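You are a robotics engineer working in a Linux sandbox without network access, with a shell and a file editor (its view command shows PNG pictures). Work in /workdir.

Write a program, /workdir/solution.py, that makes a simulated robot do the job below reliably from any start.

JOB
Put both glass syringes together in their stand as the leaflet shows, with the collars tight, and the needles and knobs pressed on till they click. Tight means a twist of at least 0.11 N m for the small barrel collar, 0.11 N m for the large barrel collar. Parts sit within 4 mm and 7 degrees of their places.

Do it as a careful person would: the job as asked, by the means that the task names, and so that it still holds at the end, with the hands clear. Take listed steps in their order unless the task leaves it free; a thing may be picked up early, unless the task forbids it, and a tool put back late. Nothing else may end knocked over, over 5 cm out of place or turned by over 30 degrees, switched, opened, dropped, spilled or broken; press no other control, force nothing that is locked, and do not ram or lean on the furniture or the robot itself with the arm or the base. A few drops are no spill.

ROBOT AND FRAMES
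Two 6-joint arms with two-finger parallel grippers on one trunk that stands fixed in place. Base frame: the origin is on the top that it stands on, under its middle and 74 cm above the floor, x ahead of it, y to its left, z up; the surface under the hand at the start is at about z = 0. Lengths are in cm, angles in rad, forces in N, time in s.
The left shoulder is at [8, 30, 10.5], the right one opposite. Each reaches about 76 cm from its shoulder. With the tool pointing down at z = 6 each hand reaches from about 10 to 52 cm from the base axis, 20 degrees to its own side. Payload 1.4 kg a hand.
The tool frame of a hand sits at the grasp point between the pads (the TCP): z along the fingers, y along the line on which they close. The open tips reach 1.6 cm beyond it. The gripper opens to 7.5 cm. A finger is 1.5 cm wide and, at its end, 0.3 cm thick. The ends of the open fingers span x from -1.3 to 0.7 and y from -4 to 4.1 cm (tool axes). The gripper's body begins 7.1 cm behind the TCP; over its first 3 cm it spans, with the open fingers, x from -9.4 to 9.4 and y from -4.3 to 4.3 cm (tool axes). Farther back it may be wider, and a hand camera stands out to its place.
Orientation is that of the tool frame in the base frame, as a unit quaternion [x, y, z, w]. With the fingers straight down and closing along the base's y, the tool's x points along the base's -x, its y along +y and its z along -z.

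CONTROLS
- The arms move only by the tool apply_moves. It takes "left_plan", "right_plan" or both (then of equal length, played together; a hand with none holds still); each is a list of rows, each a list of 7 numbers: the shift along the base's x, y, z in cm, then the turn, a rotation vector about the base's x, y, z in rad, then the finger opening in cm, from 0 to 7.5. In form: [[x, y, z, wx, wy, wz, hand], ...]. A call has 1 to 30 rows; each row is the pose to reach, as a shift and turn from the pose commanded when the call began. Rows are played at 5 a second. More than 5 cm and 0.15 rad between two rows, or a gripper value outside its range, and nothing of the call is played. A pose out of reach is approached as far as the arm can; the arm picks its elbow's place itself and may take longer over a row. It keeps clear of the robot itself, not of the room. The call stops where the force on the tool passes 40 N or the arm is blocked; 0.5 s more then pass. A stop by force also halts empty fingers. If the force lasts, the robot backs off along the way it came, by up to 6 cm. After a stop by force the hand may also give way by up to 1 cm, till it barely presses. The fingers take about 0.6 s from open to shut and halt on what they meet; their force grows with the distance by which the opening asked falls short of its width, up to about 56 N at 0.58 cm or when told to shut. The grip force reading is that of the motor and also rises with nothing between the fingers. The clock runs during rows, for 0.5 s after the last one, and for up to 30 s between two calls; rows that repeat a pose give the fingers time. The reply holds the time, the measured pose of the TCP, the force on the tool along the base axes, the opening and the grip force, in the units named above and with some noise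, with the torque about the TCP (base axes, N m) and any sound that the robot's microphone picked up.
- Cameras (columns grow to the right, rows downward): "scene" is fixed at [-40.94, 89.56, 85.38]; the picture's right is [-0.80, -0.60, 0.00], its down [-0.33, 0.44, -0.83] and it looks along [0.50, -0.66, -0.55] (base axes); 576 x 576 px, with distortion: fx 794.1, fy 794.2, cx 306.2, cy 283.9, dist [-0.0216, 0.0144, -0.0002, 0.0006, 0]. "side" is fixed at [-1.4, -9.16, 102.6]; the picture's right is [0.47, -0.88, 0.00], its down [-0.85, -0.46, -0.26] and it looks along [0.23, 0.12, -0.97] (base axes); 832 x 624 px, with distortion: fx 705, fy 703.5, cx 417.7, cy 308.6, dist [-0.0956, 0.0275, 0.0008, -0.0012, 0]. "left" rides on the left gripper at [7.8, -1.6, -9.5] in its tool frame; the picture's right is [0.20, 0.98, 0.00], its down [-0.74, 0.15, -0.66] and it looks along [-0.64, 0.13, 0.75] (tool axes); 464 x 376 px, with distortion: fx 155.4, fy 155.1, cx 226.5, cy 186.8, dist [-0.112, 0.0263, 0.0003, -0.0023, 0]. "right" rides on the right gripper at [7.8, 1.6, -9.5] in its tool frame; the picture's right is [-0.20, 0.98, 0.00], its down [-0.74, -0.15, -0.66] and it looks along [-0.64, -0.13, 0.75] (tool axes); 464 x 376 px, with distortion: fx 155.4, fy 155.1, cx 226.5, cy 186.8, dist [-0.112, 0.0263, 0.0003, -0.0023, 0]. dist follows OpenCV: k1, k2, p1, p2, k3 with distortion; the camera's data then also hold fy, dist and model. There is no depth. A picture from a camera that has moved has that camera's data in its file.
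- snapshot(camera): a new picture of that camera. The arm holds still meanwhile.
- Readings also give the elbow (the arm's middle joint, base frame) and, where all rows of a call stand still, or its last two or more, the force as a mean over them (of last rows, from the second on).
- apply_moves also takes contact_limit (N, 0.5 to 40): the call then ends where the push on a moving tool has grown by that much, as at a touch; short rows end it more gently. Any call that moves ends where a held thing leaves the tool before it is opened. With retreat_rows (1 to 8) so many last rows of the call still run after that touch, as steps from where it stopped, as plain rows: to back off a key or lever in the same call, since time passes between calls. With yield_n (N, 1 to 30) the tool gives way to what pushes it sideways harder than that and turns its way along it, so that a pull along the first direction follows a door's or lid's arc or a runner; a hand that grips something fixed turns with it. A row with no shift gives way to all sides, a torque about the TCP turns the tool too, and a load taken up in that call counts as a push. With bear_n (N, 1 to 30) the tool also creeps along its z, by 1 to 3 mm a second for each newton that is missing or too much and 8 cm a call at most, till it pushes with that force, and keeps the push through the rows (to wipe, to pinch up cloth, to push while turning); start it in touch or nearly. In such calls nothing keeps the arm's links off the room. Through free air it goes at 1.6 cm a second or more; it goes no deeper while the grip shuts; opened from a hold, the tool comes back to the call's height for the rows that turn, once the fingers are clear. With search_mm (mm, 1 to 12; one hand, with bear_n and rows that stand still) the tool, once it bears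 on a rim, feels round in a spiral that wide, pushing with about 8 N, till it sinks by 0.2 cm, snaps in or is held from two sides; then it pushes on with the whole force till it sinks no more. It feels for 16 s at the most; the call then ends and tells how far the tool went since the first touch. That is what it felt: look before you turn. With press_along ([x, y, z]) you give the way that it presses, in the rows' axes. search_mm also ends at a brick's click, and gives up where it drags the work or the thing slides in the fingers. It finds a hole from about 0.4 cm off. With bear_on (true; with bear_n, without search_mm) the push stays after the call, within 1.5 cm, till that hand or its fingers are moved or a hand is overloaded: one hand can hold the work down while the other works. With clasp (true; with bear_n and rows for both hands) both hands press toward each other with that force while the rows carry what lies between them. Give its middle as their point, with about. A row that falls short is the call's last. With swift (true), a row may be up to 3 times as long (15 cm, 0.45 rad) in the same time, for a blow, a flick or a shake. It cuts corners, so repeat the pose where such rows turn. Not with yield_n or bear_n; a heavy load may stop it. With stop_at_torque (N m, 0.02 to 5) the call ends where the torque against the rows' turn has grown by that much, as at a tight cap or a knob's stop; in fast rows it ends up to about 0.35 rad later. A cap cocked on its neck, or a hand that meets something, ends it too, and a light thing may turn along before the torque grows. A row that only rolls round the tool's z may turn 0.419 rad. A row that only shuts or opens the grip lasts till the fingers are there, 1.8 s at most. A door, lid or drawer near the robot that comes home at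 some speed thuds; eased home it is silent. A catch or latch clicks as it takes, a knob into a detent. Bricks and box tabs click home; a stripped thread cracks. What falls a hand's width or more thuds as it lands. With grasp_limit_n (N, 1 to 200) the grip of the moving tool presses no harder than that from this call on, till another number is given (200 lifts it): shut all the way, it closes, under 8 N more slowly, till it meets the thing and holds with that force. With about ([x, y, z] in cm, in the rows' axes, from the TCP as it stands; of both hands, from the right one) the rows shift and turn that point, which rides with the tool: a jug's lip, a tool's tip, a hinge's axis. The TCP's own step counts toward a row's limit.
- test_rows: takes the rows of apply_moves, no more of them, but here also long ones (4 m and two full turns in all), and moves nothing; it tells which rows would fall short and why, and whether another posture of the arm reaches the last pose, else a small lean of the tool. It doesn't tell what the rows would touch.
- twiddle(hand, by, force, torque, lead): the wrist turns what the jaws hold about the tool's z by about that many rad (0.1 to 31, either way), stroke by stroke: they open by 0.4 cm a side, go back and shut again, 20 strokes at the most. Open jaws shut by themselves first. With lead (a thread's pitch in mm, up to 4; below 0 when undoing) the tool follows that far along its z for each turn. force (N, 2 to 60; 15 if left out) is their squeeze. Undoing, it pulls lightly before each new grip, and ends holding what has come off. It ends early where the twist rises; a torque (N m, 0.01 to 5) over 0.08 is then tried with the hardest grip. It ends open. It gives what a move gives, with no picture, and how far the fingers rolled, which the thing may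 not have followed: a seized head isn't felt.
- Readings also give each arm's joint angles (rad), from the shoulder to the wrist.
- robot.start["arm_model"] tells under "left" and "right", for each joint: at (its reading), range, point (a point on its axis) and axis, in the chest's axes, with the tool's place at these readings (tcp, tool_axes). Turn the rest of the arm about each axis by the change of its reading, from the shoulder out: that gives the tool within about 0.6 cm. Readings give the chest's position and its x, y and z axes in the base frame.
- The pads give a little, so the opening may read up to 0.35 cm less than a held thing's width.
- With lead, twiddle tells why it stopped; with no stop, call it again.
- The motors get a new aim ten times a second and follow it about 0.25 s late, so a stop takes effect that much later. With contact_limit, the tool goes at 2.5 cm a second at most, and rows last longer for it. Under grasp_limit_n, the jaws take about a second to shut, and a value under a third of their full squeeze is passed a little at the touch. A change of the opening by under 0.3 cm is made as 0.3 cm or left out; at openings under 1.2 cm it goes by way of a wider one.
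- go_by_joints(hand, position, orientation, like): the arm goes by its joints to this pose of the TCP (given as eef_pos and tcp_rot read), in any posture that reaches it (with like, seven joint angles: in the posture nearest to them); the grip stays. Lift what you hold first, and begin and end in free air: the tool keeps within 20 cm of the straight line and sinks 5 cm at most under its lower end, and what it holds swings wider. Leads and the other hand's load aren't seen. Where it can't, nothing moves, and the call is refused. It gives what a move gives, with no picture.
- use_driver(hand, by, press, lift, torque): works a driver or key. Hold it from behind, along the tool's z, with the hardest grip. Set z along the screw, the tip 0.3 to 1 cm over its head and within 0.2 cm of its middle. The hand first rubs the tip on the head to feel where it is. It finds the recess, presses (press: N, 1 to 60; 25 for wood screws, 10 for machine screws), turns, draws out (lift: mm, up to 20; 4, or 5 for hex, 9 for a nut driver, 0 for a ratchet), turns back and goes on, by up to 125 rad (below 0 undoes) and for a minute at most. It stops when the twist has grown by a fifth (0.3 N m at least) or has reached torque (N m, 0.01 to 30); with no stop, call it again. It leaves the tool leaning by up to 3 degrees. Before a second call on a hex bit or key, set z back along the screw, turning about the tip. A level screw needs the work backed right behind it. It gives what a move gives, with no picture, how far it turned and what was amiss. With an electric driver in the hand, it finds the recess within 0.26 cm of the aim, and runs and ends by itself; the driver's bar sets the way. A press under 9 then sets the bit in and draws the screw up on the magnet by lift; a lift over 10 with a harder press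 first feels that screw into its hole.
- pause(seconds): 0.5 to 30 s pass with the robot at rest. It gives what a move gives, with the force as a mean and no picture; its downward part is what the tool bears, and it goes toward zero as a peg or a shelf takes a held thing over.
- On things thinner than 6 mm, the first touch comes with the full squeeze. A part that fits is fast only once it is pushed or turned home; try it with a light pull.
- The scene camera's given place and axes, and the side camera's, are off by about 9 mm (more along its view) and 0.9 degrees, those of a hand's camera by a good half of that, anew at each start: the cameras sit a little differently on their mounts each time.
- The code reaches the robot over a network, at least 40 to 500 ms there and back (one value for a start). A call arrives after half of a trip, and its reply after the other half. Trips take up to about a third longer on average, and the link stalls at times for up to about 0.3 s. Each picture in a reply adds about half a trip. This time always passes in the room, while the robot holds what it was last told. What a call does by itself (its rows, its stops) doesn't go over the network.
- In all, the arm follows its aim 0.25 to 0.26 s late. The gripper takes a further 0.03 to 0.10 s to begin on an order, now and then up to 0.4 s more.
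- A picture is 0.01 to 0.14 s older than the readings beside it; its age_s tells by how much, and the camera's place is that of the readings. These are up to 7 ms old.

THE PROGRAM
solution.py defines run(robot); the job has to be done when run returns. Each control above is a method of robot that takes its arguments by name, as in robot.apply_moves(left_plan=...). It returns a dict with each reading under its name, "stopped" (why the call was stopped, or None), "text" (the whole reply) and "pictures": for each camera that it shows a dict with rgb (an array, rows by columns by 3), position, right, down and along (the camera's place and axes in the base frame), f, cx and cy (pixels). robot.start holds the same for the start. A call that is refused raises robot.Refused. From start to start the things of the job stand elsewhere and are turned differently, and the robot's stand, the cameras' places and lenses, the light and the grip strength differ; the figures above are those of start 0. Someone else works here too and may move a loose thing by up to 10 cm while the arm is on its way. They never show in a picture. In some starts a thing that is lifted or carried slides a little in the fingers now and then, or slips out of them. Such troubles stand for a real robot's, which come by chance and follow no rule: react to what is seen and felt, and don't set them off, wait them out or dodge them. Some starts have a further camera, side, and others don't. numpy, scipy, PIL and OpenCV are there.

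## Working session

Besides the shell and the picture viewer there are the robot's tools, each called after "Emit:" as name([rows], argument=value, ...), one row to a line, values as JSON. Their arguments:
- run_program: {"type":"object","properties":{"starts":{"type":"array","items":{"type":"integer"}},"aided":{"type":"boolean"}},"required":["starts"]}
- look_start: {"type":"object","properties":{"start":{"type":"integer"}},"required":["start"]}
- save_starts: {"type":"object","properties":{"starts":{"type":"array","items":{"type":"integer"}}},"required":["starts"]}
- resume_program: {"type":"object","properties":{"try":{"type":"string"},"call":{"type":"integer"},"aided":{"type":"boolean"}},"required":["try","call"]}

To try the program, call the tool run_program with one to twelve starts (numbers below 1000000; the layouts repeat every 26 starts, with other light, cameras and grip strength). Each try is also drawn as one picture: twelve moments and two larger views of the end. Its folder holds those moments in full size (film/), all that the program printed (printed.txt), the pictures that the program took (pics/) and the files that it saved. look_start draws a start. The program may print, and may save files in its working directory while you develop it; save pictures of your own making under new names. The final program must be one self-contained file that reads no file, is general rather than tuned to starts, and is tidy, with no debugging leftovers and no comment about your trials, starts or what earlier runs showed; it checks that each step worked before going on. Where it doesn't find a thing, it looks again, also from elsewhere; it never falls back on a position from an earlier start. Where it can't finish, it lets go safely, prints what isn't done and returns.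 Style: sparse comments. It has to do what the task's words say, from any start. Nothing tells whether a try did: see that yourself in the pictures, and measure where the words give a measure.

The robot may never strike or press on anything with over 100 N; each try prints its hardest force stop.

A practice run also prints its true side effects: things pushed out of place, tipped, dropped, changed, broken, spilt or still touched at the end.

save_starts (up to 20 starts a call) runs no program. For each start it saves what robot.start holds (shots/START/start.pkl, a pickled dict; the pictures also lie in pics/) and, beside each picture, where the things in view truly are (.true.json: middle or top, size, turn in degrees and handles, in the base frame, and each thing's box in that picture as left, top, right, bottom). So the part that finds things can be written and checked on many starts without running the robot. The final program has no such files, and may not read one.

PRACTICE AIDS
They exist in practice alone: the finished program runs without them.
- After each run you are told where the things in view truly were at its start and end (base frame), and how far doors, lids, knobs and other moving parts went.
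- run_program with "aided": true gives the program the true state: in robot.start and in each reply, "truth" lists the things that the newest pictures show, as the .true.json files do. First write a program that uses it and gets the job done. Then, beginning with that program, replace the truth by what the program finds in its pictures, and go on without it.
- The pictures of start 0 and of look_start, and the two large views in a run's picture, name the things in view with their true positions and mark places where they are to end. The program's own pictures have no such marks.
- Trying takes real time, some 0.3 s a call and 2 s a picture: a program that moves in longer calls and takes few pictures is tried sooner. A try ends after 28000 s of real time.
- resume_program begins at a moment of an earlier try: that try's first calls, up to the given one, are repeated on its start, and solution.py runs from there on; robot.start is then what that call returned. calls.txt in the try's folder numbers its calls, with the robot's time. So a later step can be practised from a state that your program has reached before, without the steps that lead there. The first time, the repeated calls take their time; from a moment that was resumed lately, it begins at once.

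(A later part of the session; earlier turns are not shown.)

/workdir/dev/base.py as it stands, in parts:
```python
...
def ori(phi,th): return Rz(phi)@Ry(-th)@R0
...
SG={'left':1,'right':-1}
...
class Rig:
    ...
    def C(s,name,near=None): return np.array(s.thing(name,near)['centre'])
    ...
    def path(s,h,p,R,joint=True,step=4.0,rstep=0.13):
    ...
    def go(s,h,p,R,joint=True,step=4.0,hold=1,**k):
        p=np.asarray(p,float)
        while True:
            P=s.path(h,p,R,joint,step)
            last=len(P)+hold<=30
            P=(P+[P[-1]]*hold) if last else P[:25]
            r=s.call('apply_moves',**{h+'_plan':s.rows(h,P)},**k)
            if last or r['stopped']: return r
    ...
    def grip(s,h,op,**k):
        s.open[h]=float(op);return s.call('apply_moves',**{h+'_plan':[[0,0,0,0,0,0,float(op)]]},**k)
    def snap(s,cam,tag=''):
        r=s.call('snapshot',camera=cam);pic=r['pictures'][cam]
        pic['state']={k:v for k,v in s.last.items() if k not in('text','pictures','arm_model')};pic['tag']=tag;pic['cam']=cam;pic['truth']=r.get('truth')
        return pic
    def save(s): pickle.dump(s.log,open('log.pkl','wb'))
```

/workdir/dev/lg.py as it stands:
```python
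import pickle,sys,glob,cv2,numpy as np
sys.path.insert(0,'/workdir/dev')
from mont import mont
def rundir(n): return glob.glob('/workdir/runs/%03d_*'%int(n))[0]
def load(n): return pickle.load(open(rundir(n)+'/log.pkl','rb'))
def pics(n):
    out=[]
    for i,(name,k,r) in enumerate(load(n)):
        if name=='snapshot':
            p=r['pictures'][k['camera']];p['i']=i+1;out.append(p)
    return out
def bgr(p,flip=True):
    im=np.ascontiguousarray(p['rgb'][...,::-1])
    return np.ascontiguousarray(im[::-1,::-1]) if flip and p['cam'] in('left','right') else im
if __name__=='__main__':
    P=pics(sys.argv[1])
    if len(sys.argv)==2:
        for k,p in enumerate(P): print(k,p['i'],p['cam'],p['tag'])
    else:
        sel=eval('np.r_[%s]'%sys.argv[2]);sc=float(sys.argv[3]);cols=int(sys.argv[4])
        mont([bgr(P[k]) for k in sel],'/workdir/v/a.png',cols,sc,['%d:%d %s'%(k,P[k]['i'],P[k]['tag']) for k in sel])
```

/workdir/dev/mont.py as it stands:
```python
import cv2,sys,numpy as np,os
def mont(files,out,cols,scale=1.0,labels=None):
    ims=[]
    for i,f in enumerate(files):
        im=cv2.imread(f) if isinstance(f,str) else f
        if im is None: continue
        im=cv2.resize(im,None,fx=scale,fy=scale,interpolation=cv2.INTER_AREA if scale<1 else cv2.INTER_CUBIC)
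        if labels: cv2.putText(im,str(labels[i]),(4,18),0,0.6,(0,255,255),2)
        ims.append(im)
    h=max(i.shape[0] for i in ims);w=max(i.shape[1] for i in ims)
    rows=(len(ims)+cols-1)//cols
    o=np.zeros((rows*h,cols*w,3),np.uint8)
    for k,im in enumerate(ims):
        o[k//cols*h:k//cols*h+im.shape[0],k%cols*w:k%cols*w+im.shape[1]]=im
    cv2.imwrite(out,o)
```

View /workdir/v/b.png

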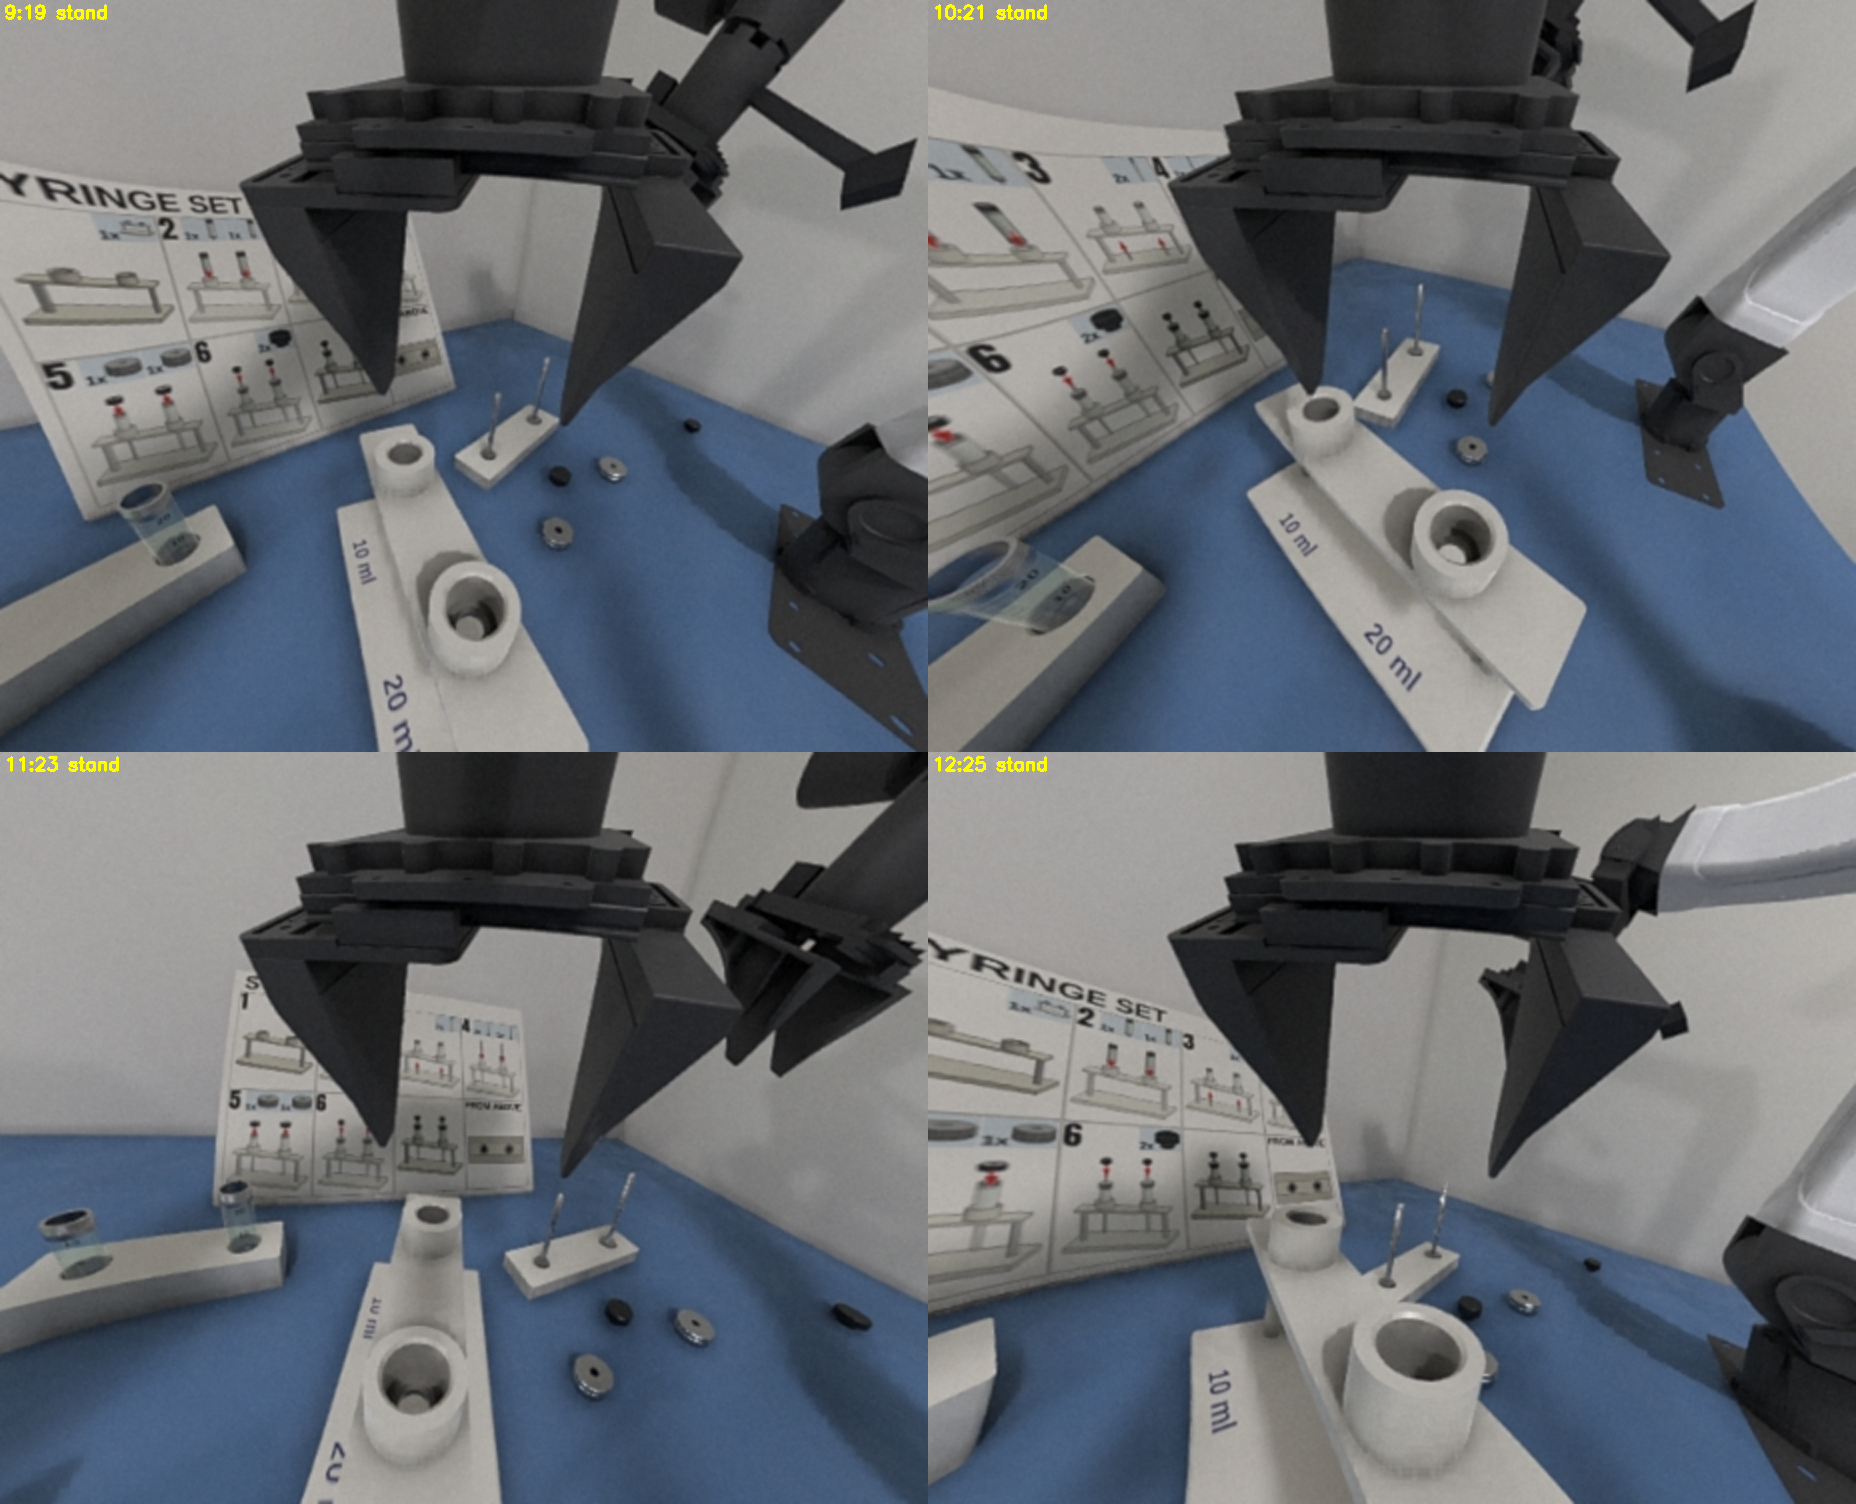

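View /workdir/v/c.png

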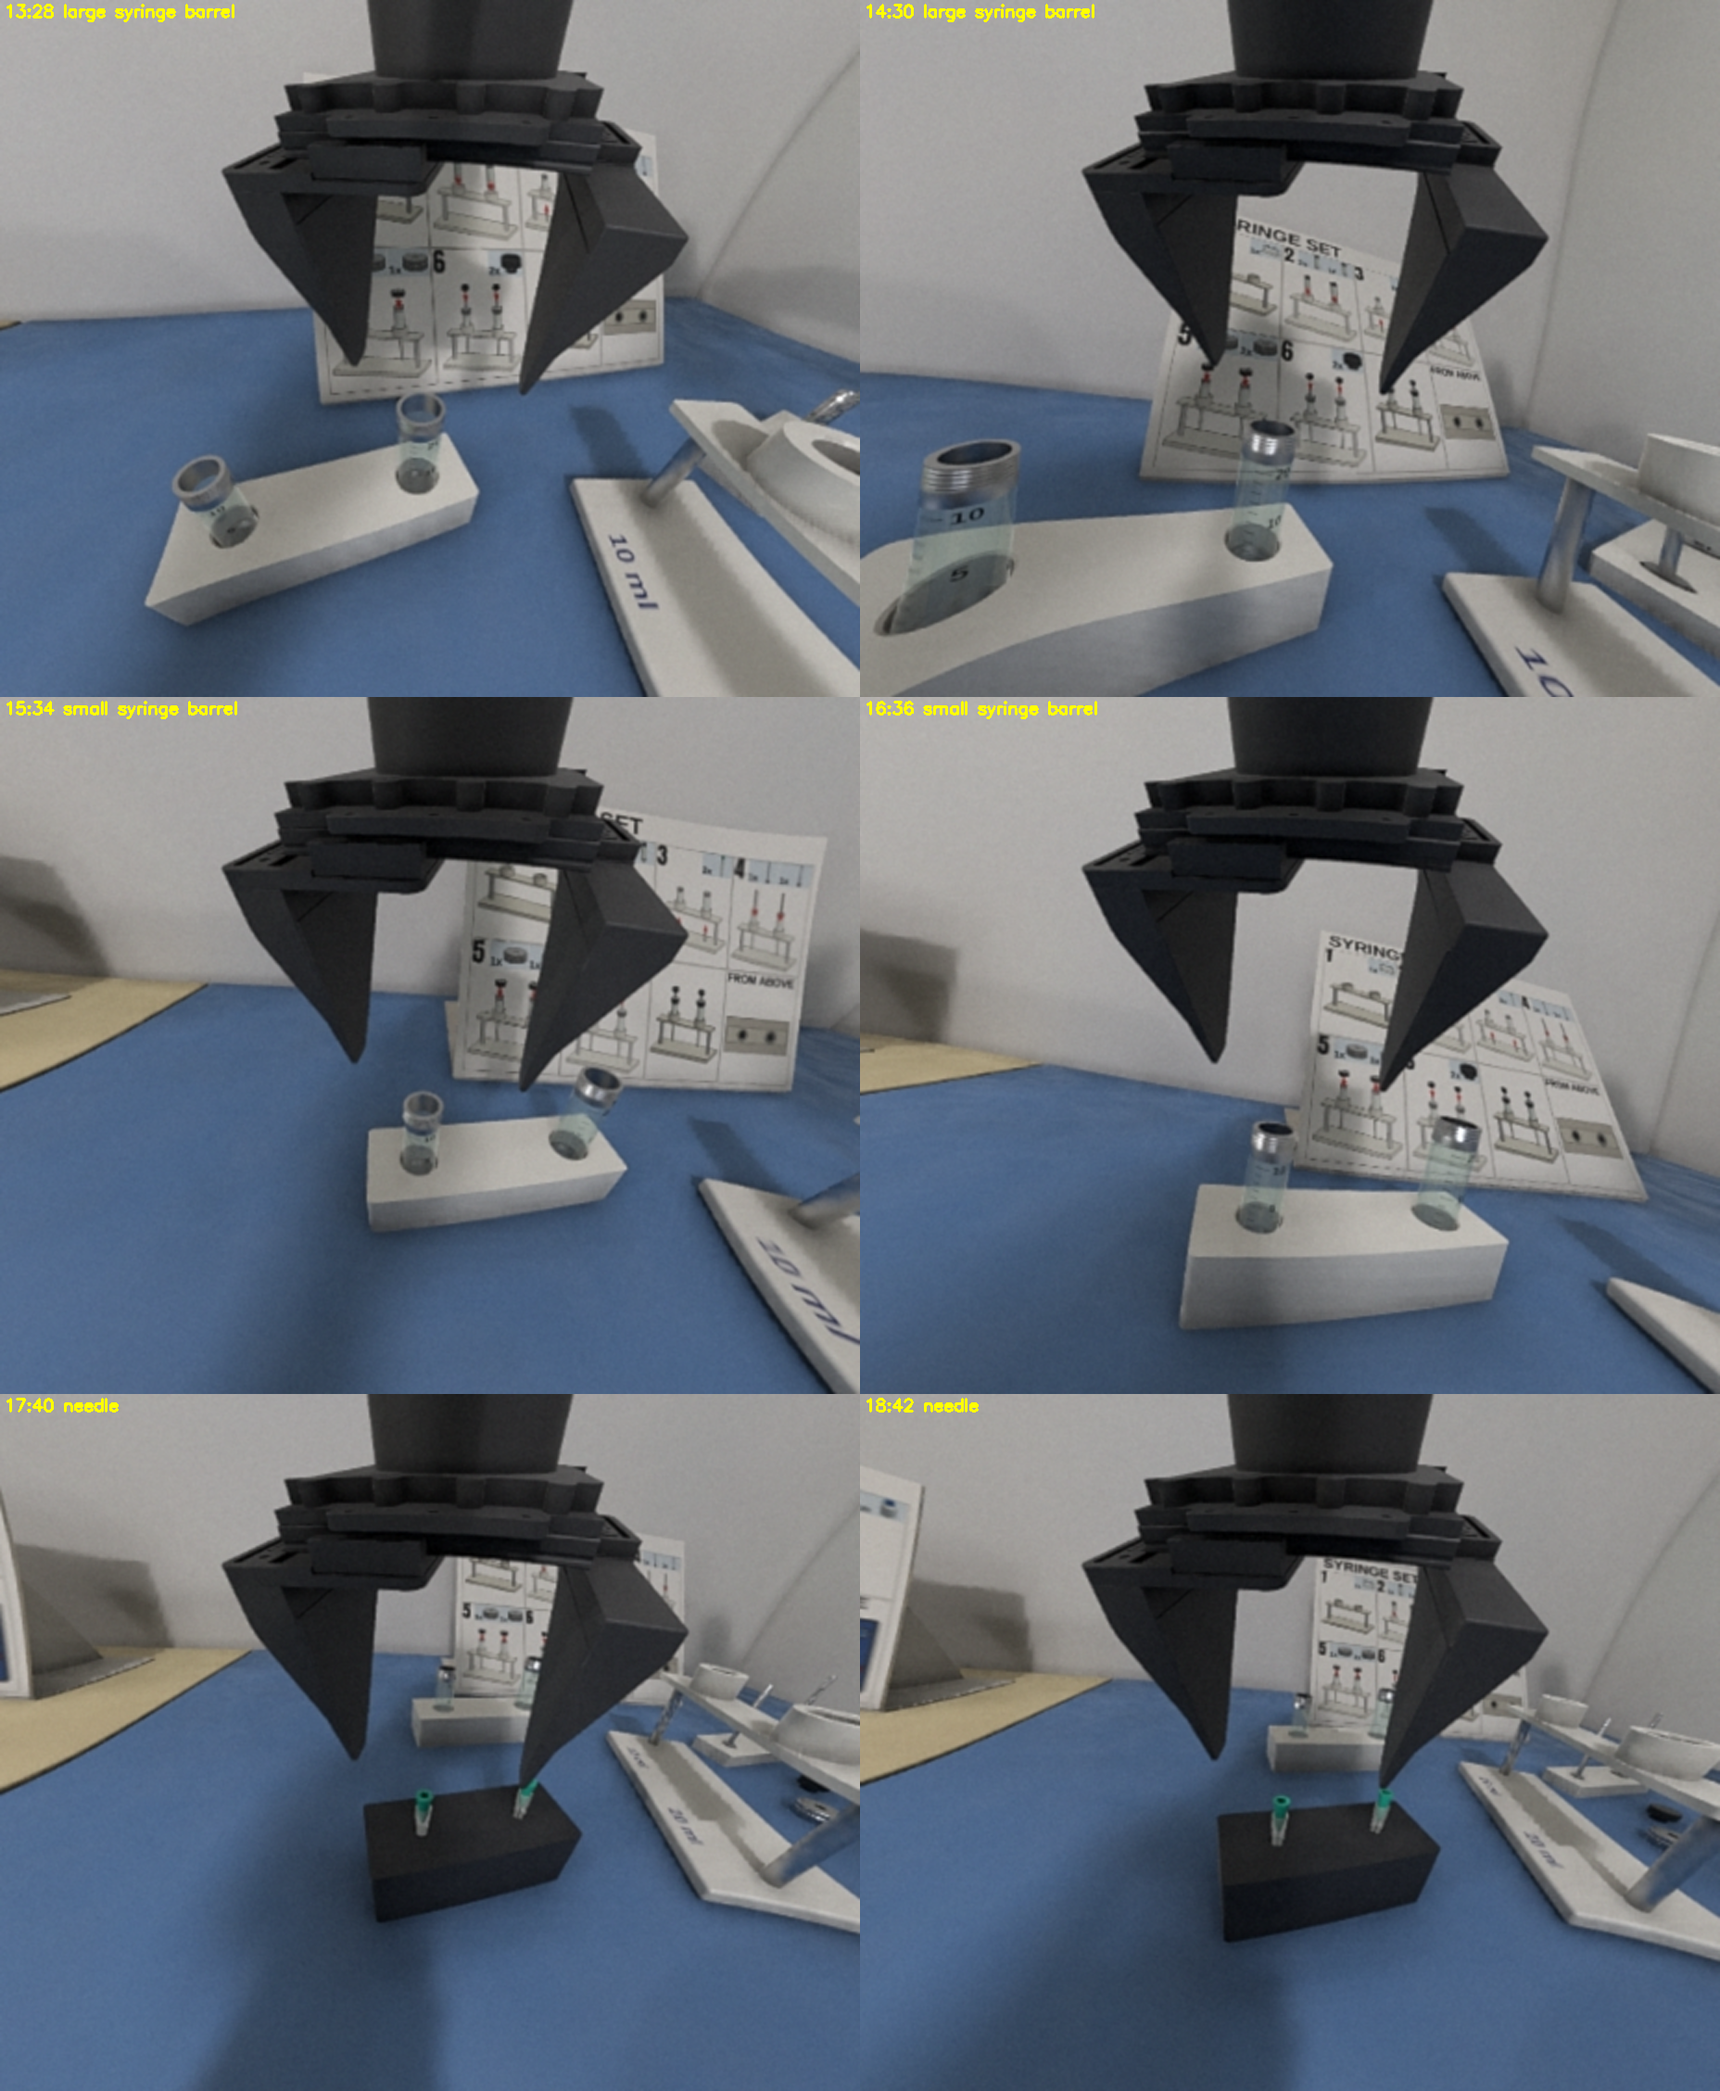

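View /workdir/v/a.png

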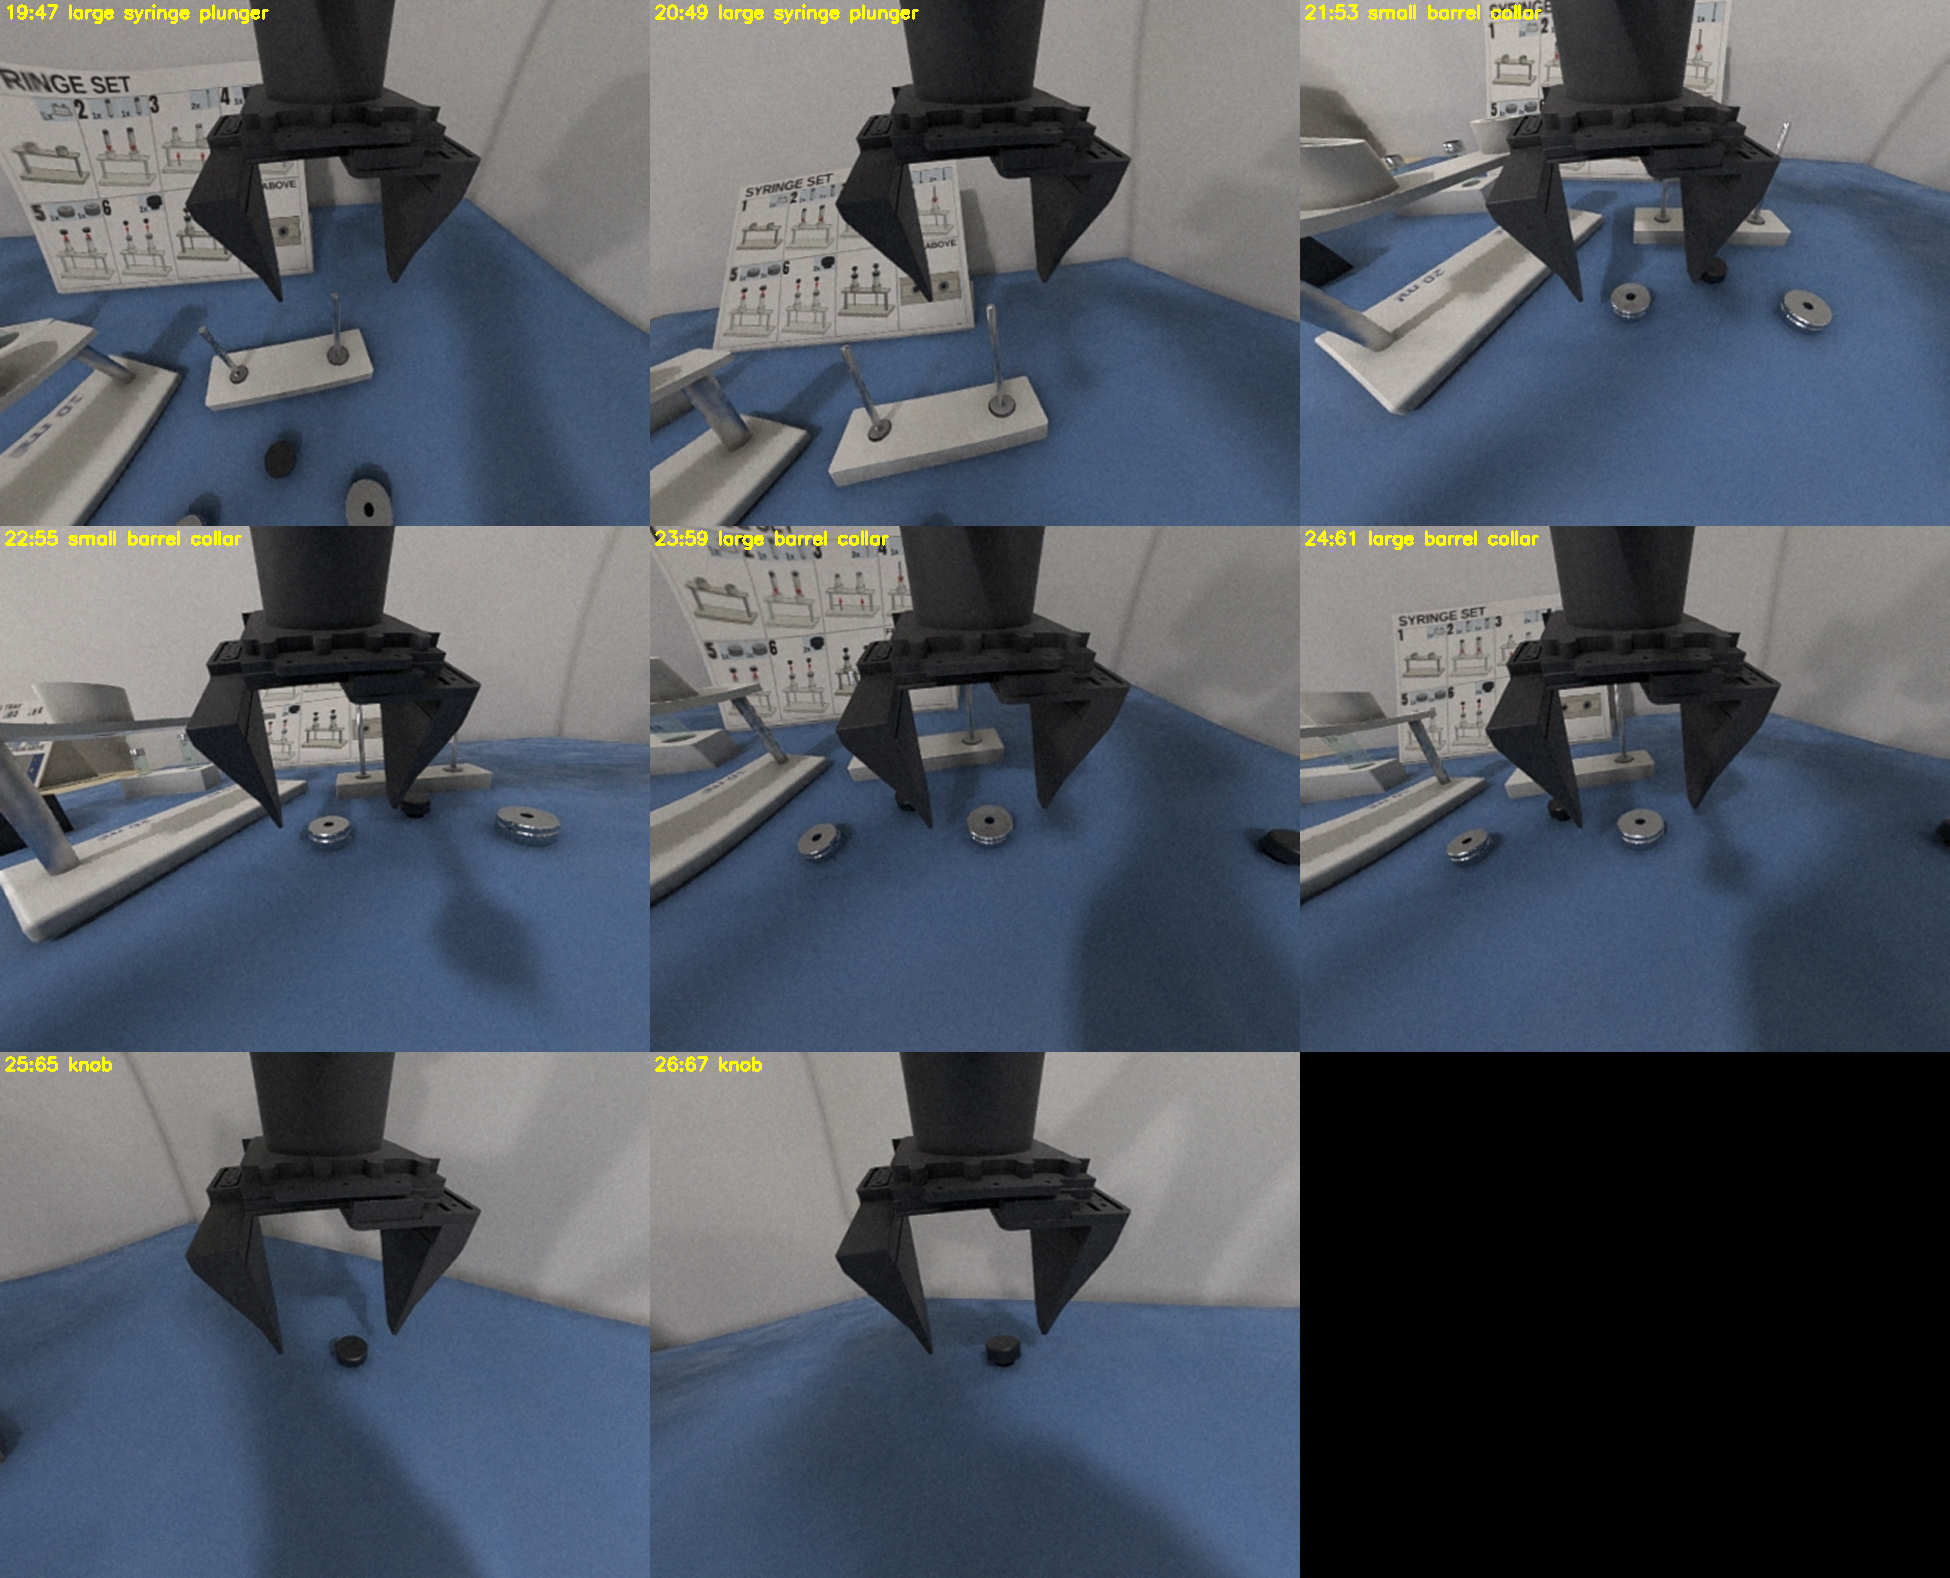

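```bash
cd /workdir; cat > solution.py <<'E'
import sys; sys.path.insert(0,'/workdir/dev')
from base import *
def az(h,p): return math.atan2(p[1]-30*SG[h],p[0]-6)
def run(robot):
    g=Rig(robot)
    try:
        for h in SG:
            g.go(h,[30,30*SG[h],27],ori(0,35*D))
        g.grip('right',0)
        g.go('right',[30,-8,44],ori(75*D,75*D))
        g.go('left',[34,4,24],ori(-12*D,45*D)); g.snap('right','leftgrip');g.snap('side');g.snap('scene')
        g.grip('left',0); g.snap('right','leftgrip')
        g.go('left',[36,0,26],ori(-12*D,60*D)); g.snap('right','leftgrip')
        g.go('left',[40,0,22],ori(-20*D,30*D)); g.snap('right','leftgrip')
        g.go('left',[30,3,22],ori(-100*D,40*D)); g.snap('right','leftfront');g.snap('side')
        g.grip('left',7.5); g.snap('right','leftfront')
        g.go('left',[30,30,27],ori(0,35*D))
        g.grip('right',7.5)
        g.go('right',[30,-30,27],ori(0,35*D))
        S=g.C('stand');S[2]=0
        for p,phi,th in(([28,-10,20],60,40),([28,-10,14],60,50),([28,-9,11],70,60),([28,-9,14],70,75),([24,-7,13],50,60),([24,-6,16],80,50),([28,-6,19],70,20),([28,-2,19],70,20)):
            g.go('right',p,ori(phi*D,th*D)); g.snap('right','stand')
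    finally: g.save()
E
```

```text
(no output)
```

Emit:
run_program(starts=[4], aided=true)

```text
start 4: the program ran to its end; ended at 43 s after 38 calls; force stops 0; side effects: none; picture: runs/006_start4/film.png
truly, at the start (base frame, cm): syringe stand middle [28.5, -1.9, 5.9], turned 164.0 degrees; small syringe barrel middle [40.6, 21.0, 4.1], turned -82.0 degrees; small syringe plunger middle [37.0, -16.5, 5.2], turned -84.0 degrees; large syringe barrel middle [42.0, 11.0, 4.7], turned -82.0 degrees; large syringe plunger middle [38.1, -26.4, 5.8], turned -84.0 degrees; capped syringe needle middle [23.0, 24.3, 3.8], turned -80.0 degrees; small barrel collar middle [26.0, -14.6, 0.7], turned -74.0 degrees; thumb knob middle [22.1, -46.8, 0.8], turned -51.0 degrees; capped syringe needle middle [24.0, 18.4, 3.8], turned -80.0 degrees; large barrel collar middle [26.5, -27.2, 0.7], turned -63.0 degrees; thumb knob middle [30.0, -20.8, 0.8], turned 32.0 degrees; plunger block middle [37.6, -21.4, 0.8], turned -84.0 degrees; barrel block middle [41.3, 16.0, 1.7], turned -82.0 degrees; needle block middle [23.5, 21.3, 2.2], turned -80.0 degrees; leaflet middle [61.9, -3.4, 13.3], turned -90.0 degrees
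truly, at the end (base frame, cm): syringe stand middle [28.5, -1.9, 5.9], turned 164.0 degrees; small syringe barrel middle [40.6, 21.0, 4.1], turned -82.0 degrees; small syringe plunger middle [37.0, -16.5, 5.2], turned -84.0 degrees; large syringe barrel middle [42.0, 11.0, 4.7], turned -82.0 degrees; large syringe plunger middle [38.1, -26.4, 5.8], turned -84.0 degrees; capped syringe needle middle [23.0, 24.3, 3.8], turned -80.0 degrees; small barrel collar middle [26.0, -14.6, 0.7], turned -74.0 degrees; thumb knob middle [22.1, -46.8, 0.8], turned -51.0 degrees; capped syringe needle middle [24.0, 18.4, 3.8], turned -80.0 degrees; large barrel collar middle [26.5, -27.2, 0.7], turned -63.0 degrees; thumb knob middle [30.0, -20.8, 0.8], turned 32.0 degrees; plunger block middle [37.6, -21.4, 0.8], turned -84.0 degrees; needle block middle [23.5, 21.3, 2.2], turned -80.0 degrees; barrel block middle [41.3, 16.0, 1.7], turned -82.0 degrees; leaflet middle [61.9, -3.4, 13.3], turned -90.0 degrees
  [13] left hand out of reach, approached as far as the arm can: row 2 (row 2: the arm would meet the other arm; short by 1.1 cm and 0.087 rad)
```

```bash
cd /workdir; python3 dev/lg.py 6 0,3,4,5,6,8 1.4 3; cp v/a.png v/b.png; python3 dev/lg.py 6 9:17 1.4 3
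```

```text
(no output)
```

View /workdir/v/b.png

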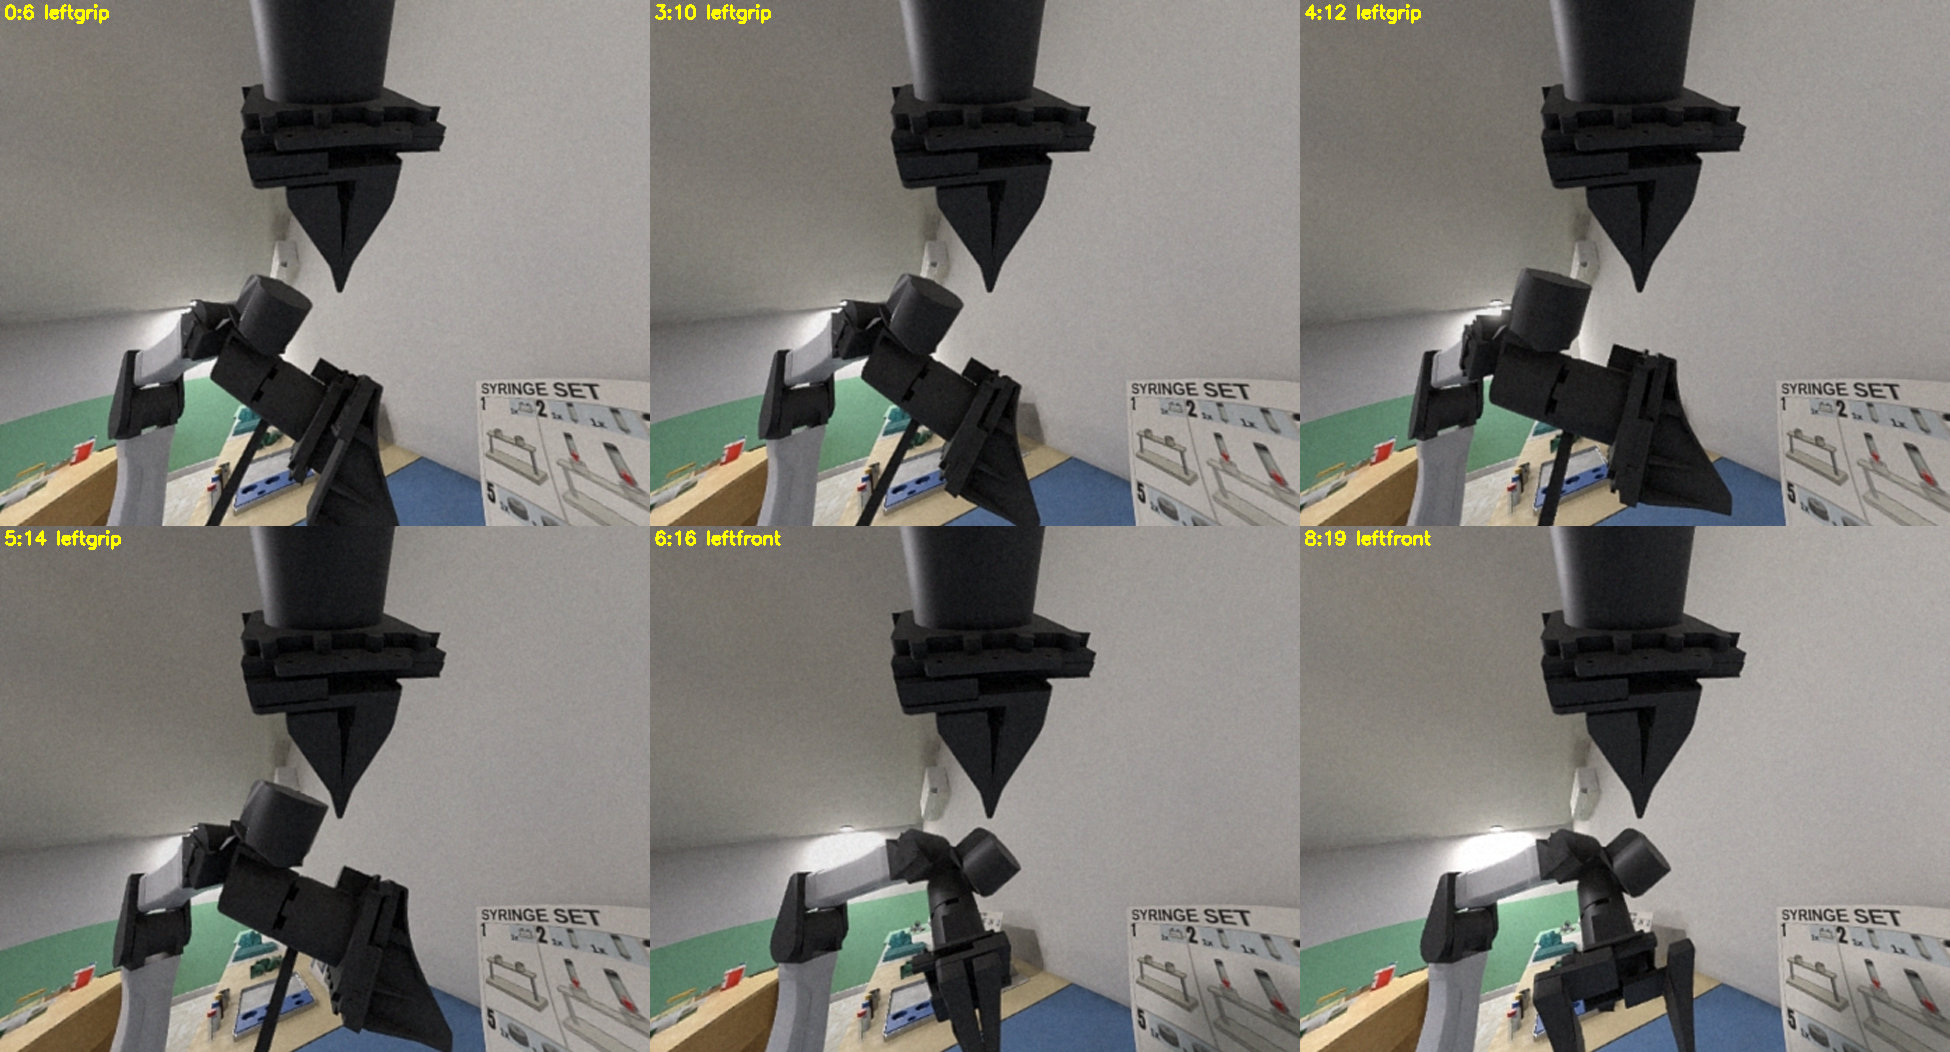

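View /workdir/v/a.png

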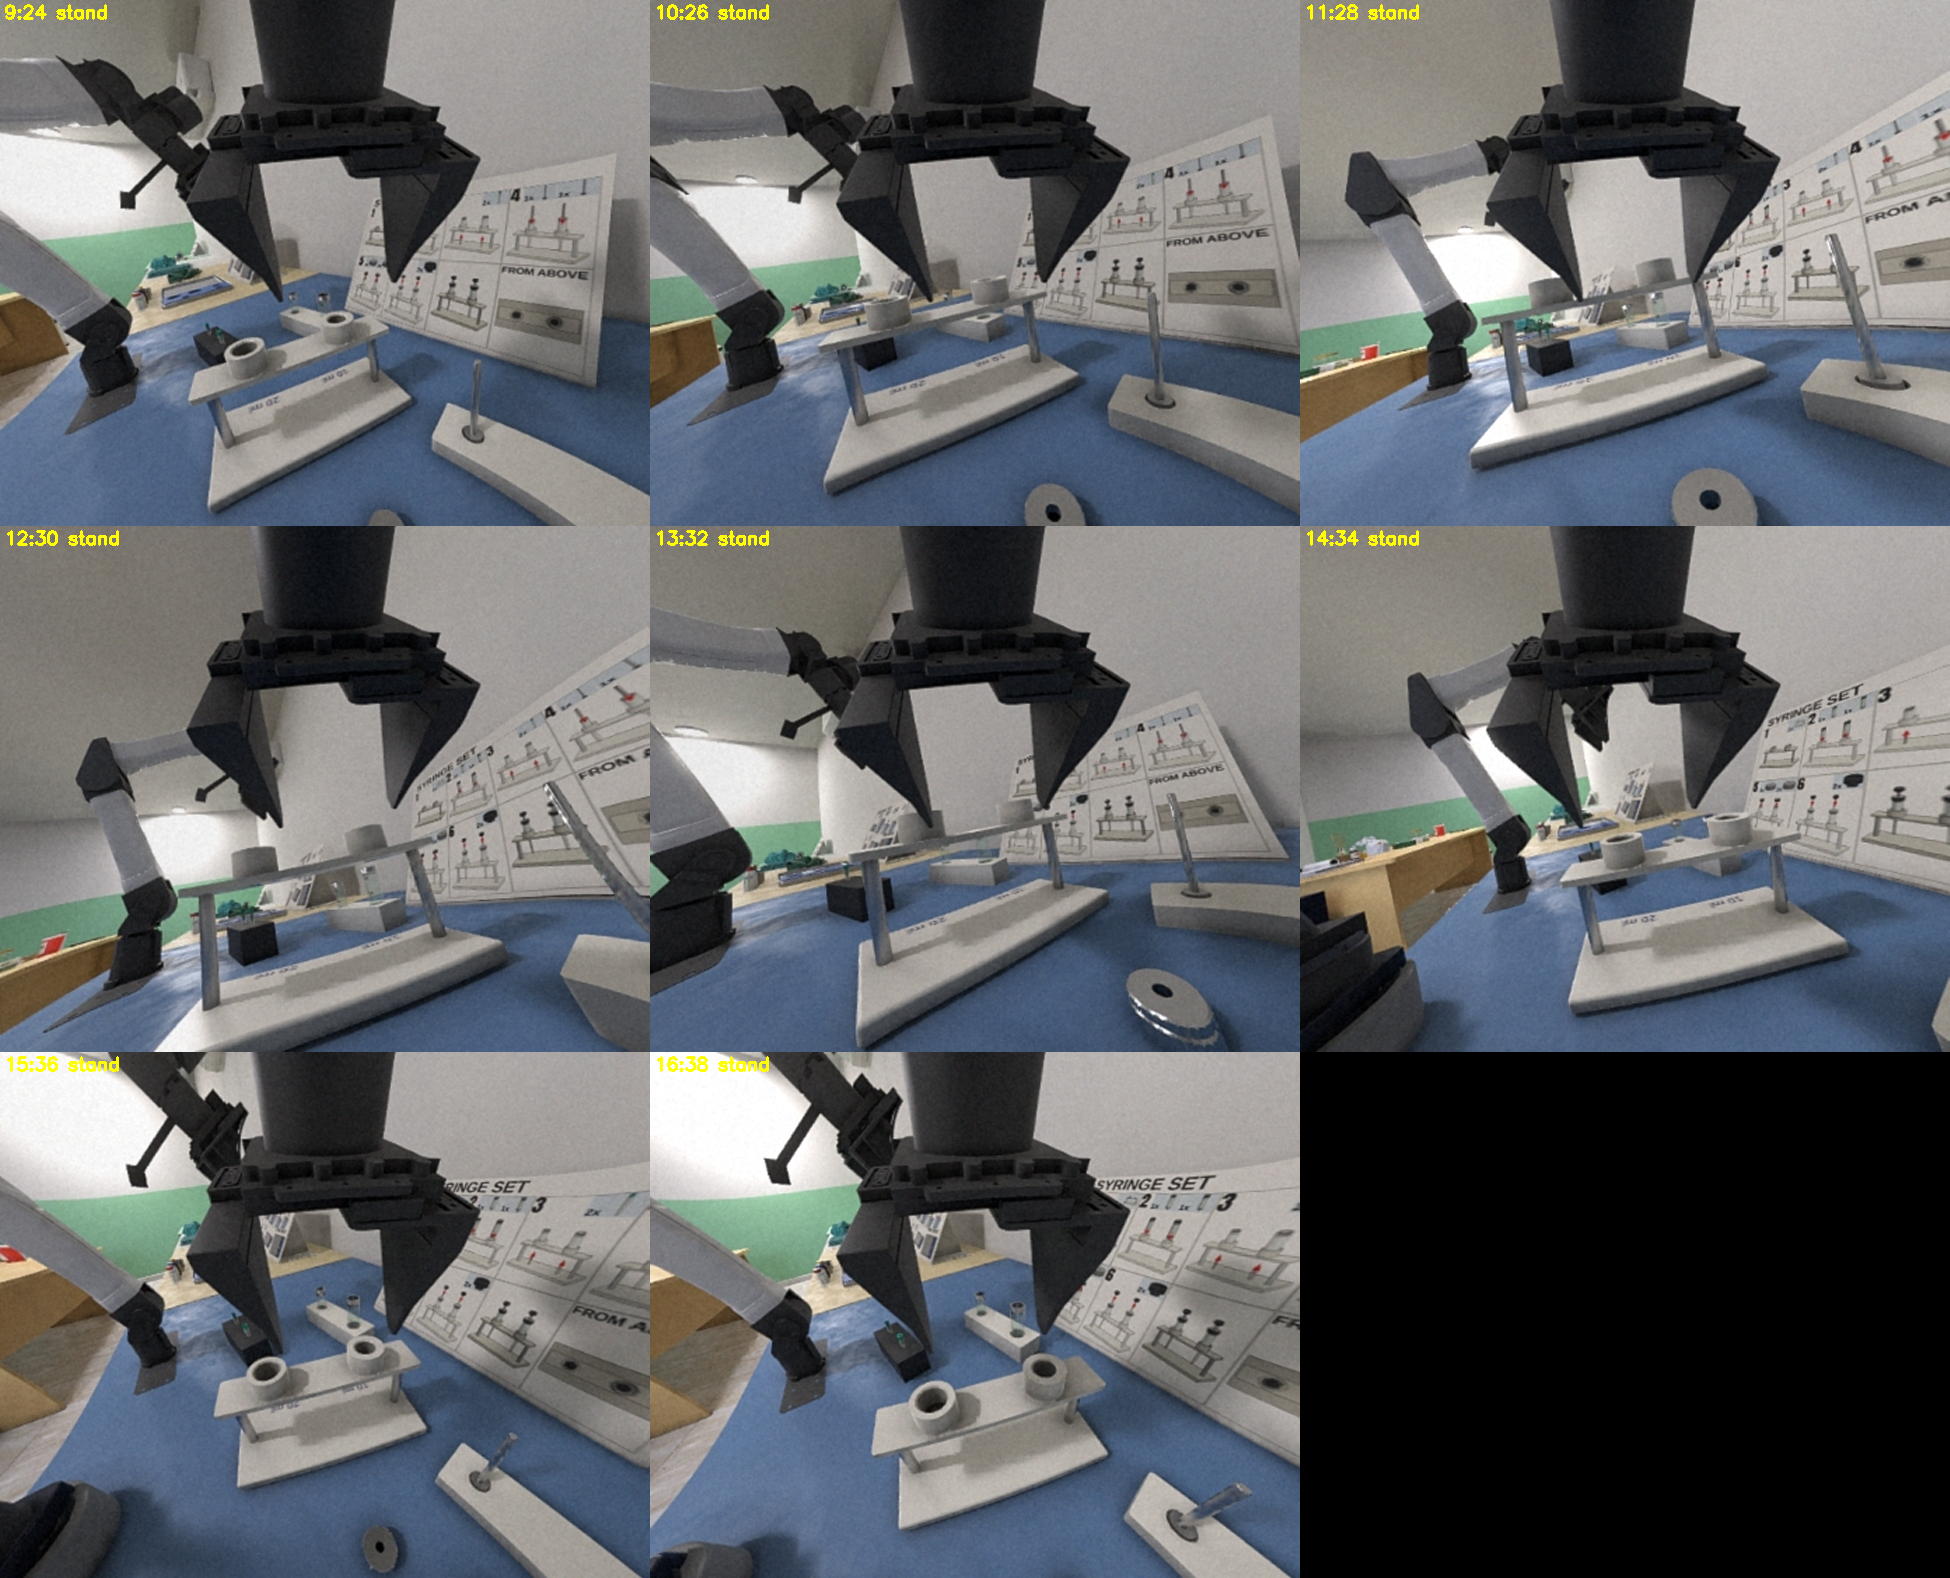

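```bash
cd /workdir; cat > dev/cam.py <<'E'
from base import *
class Cam:
    def __init__(s,pic):
        s.p=np.array(pic['position'],float);R=np.array([pic['right'],pic['down'],pic['along']],float).T
        u,_,v=np.linalg.svd(R);s.R=u@v
        s.f=np.array([pic['f'],pic.get('fy',pic['f'])]);s.c=np.array([pic['cx'],pic['cy']]);s.k=np.array(pic.get('dist',np.zeros(5)),float)
        s.rgb=pic['rgb'];s.h,s.w=s.rgb.shape[:2]
    def pix(s,X):
        z=np.maximum(X[...,2],1e-3);x=X[...,0]/z;y=X[...,1]/z;r=np.minimum(x*x+y*y,9);k1,k2,p1,p2,k3=s.k
        g=1+r*(k1+r*(k2+r*k3))
        return np.stack([x*g+2*p1*x*y+p2*(r+2*x*x),y*g+p1*(r+2*y*y)+2*p2*x*y],-1)*s.f+s.c
    def proj(s,P): return s.pix((np.asarray(P,float)-s.p)@s.R)
    def ray(s,uv):
        uv=np.asarray(uv,float);x=(uv-s.c)/s.f;X=np.concatenate([x,np.ones(x.shape[:-1]+(1,))],-1)
        for _ in range(25): X[...,:2]+=0.7*(uv-s.pix(X))/s.f
        d=X@s.R.T;return d/np.linalg.norm(d,axis=-1,keepdims=True)
def ortho(c,o,ex,ey,xr,yr,res=30,grid=1,gam=1):
    xs=np.arange(xr[0],xr[1],1/res);ys=np.arange(yr[1],yr[0],-1/res)
    P=o+xs[None,:,None]*ex+ys[:,None,None]*ey
    uv=c.proj(P).astype(np.float32)
    im=cv2.remap(np.ascontiguousarray(c.rgb[...,::-1]),uv[...,0],uv[...,1],cv2.INTER_CUBIC)
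    im=(255*(im/255.)**gam).astype(np.uint8)
    if grid:
        for x in range(int(xr[0]),int(xr[1])+1,grid):
            for y in range(int(yr[0]),int(yr[1])+1,grid):
                cv2.circle(im,(int((x-xr[0])*res),int((yr[1]-y)*res)),2 if x%5==0 and y%5==0 else 1,(0,0,255) if x==0 or y==0 else (0,255,255),-1)
    return im
E
python3 -c "
import sys;sys.path.insert(0,'dev')
from lg import *
from cam import *
P=pics(6)+pics(5);ims=[]
for k,y in ((4,0),(5,0),(17+7,0)):
    p=P[k];c=Cam(p);st=p['state'];o=np.array(st['left_eef_pos']);R=Rot.from_quat(st['left_tcp_rot']).as_matrix()
    print(R.T@(c.p-o))
    ims.append(ortho(c,o+R[:,1]*y,R[:,2],-R[:,0],(-24,4),(-11,15),24,gam=0.6))
mont(ims,'v/a.png',3)
"
```

```text
[ -7.943 -20.034 -11.65 ]
[ -7.45  -19.42  -13.908]
[ -9.652 -19.82    1.855]
```

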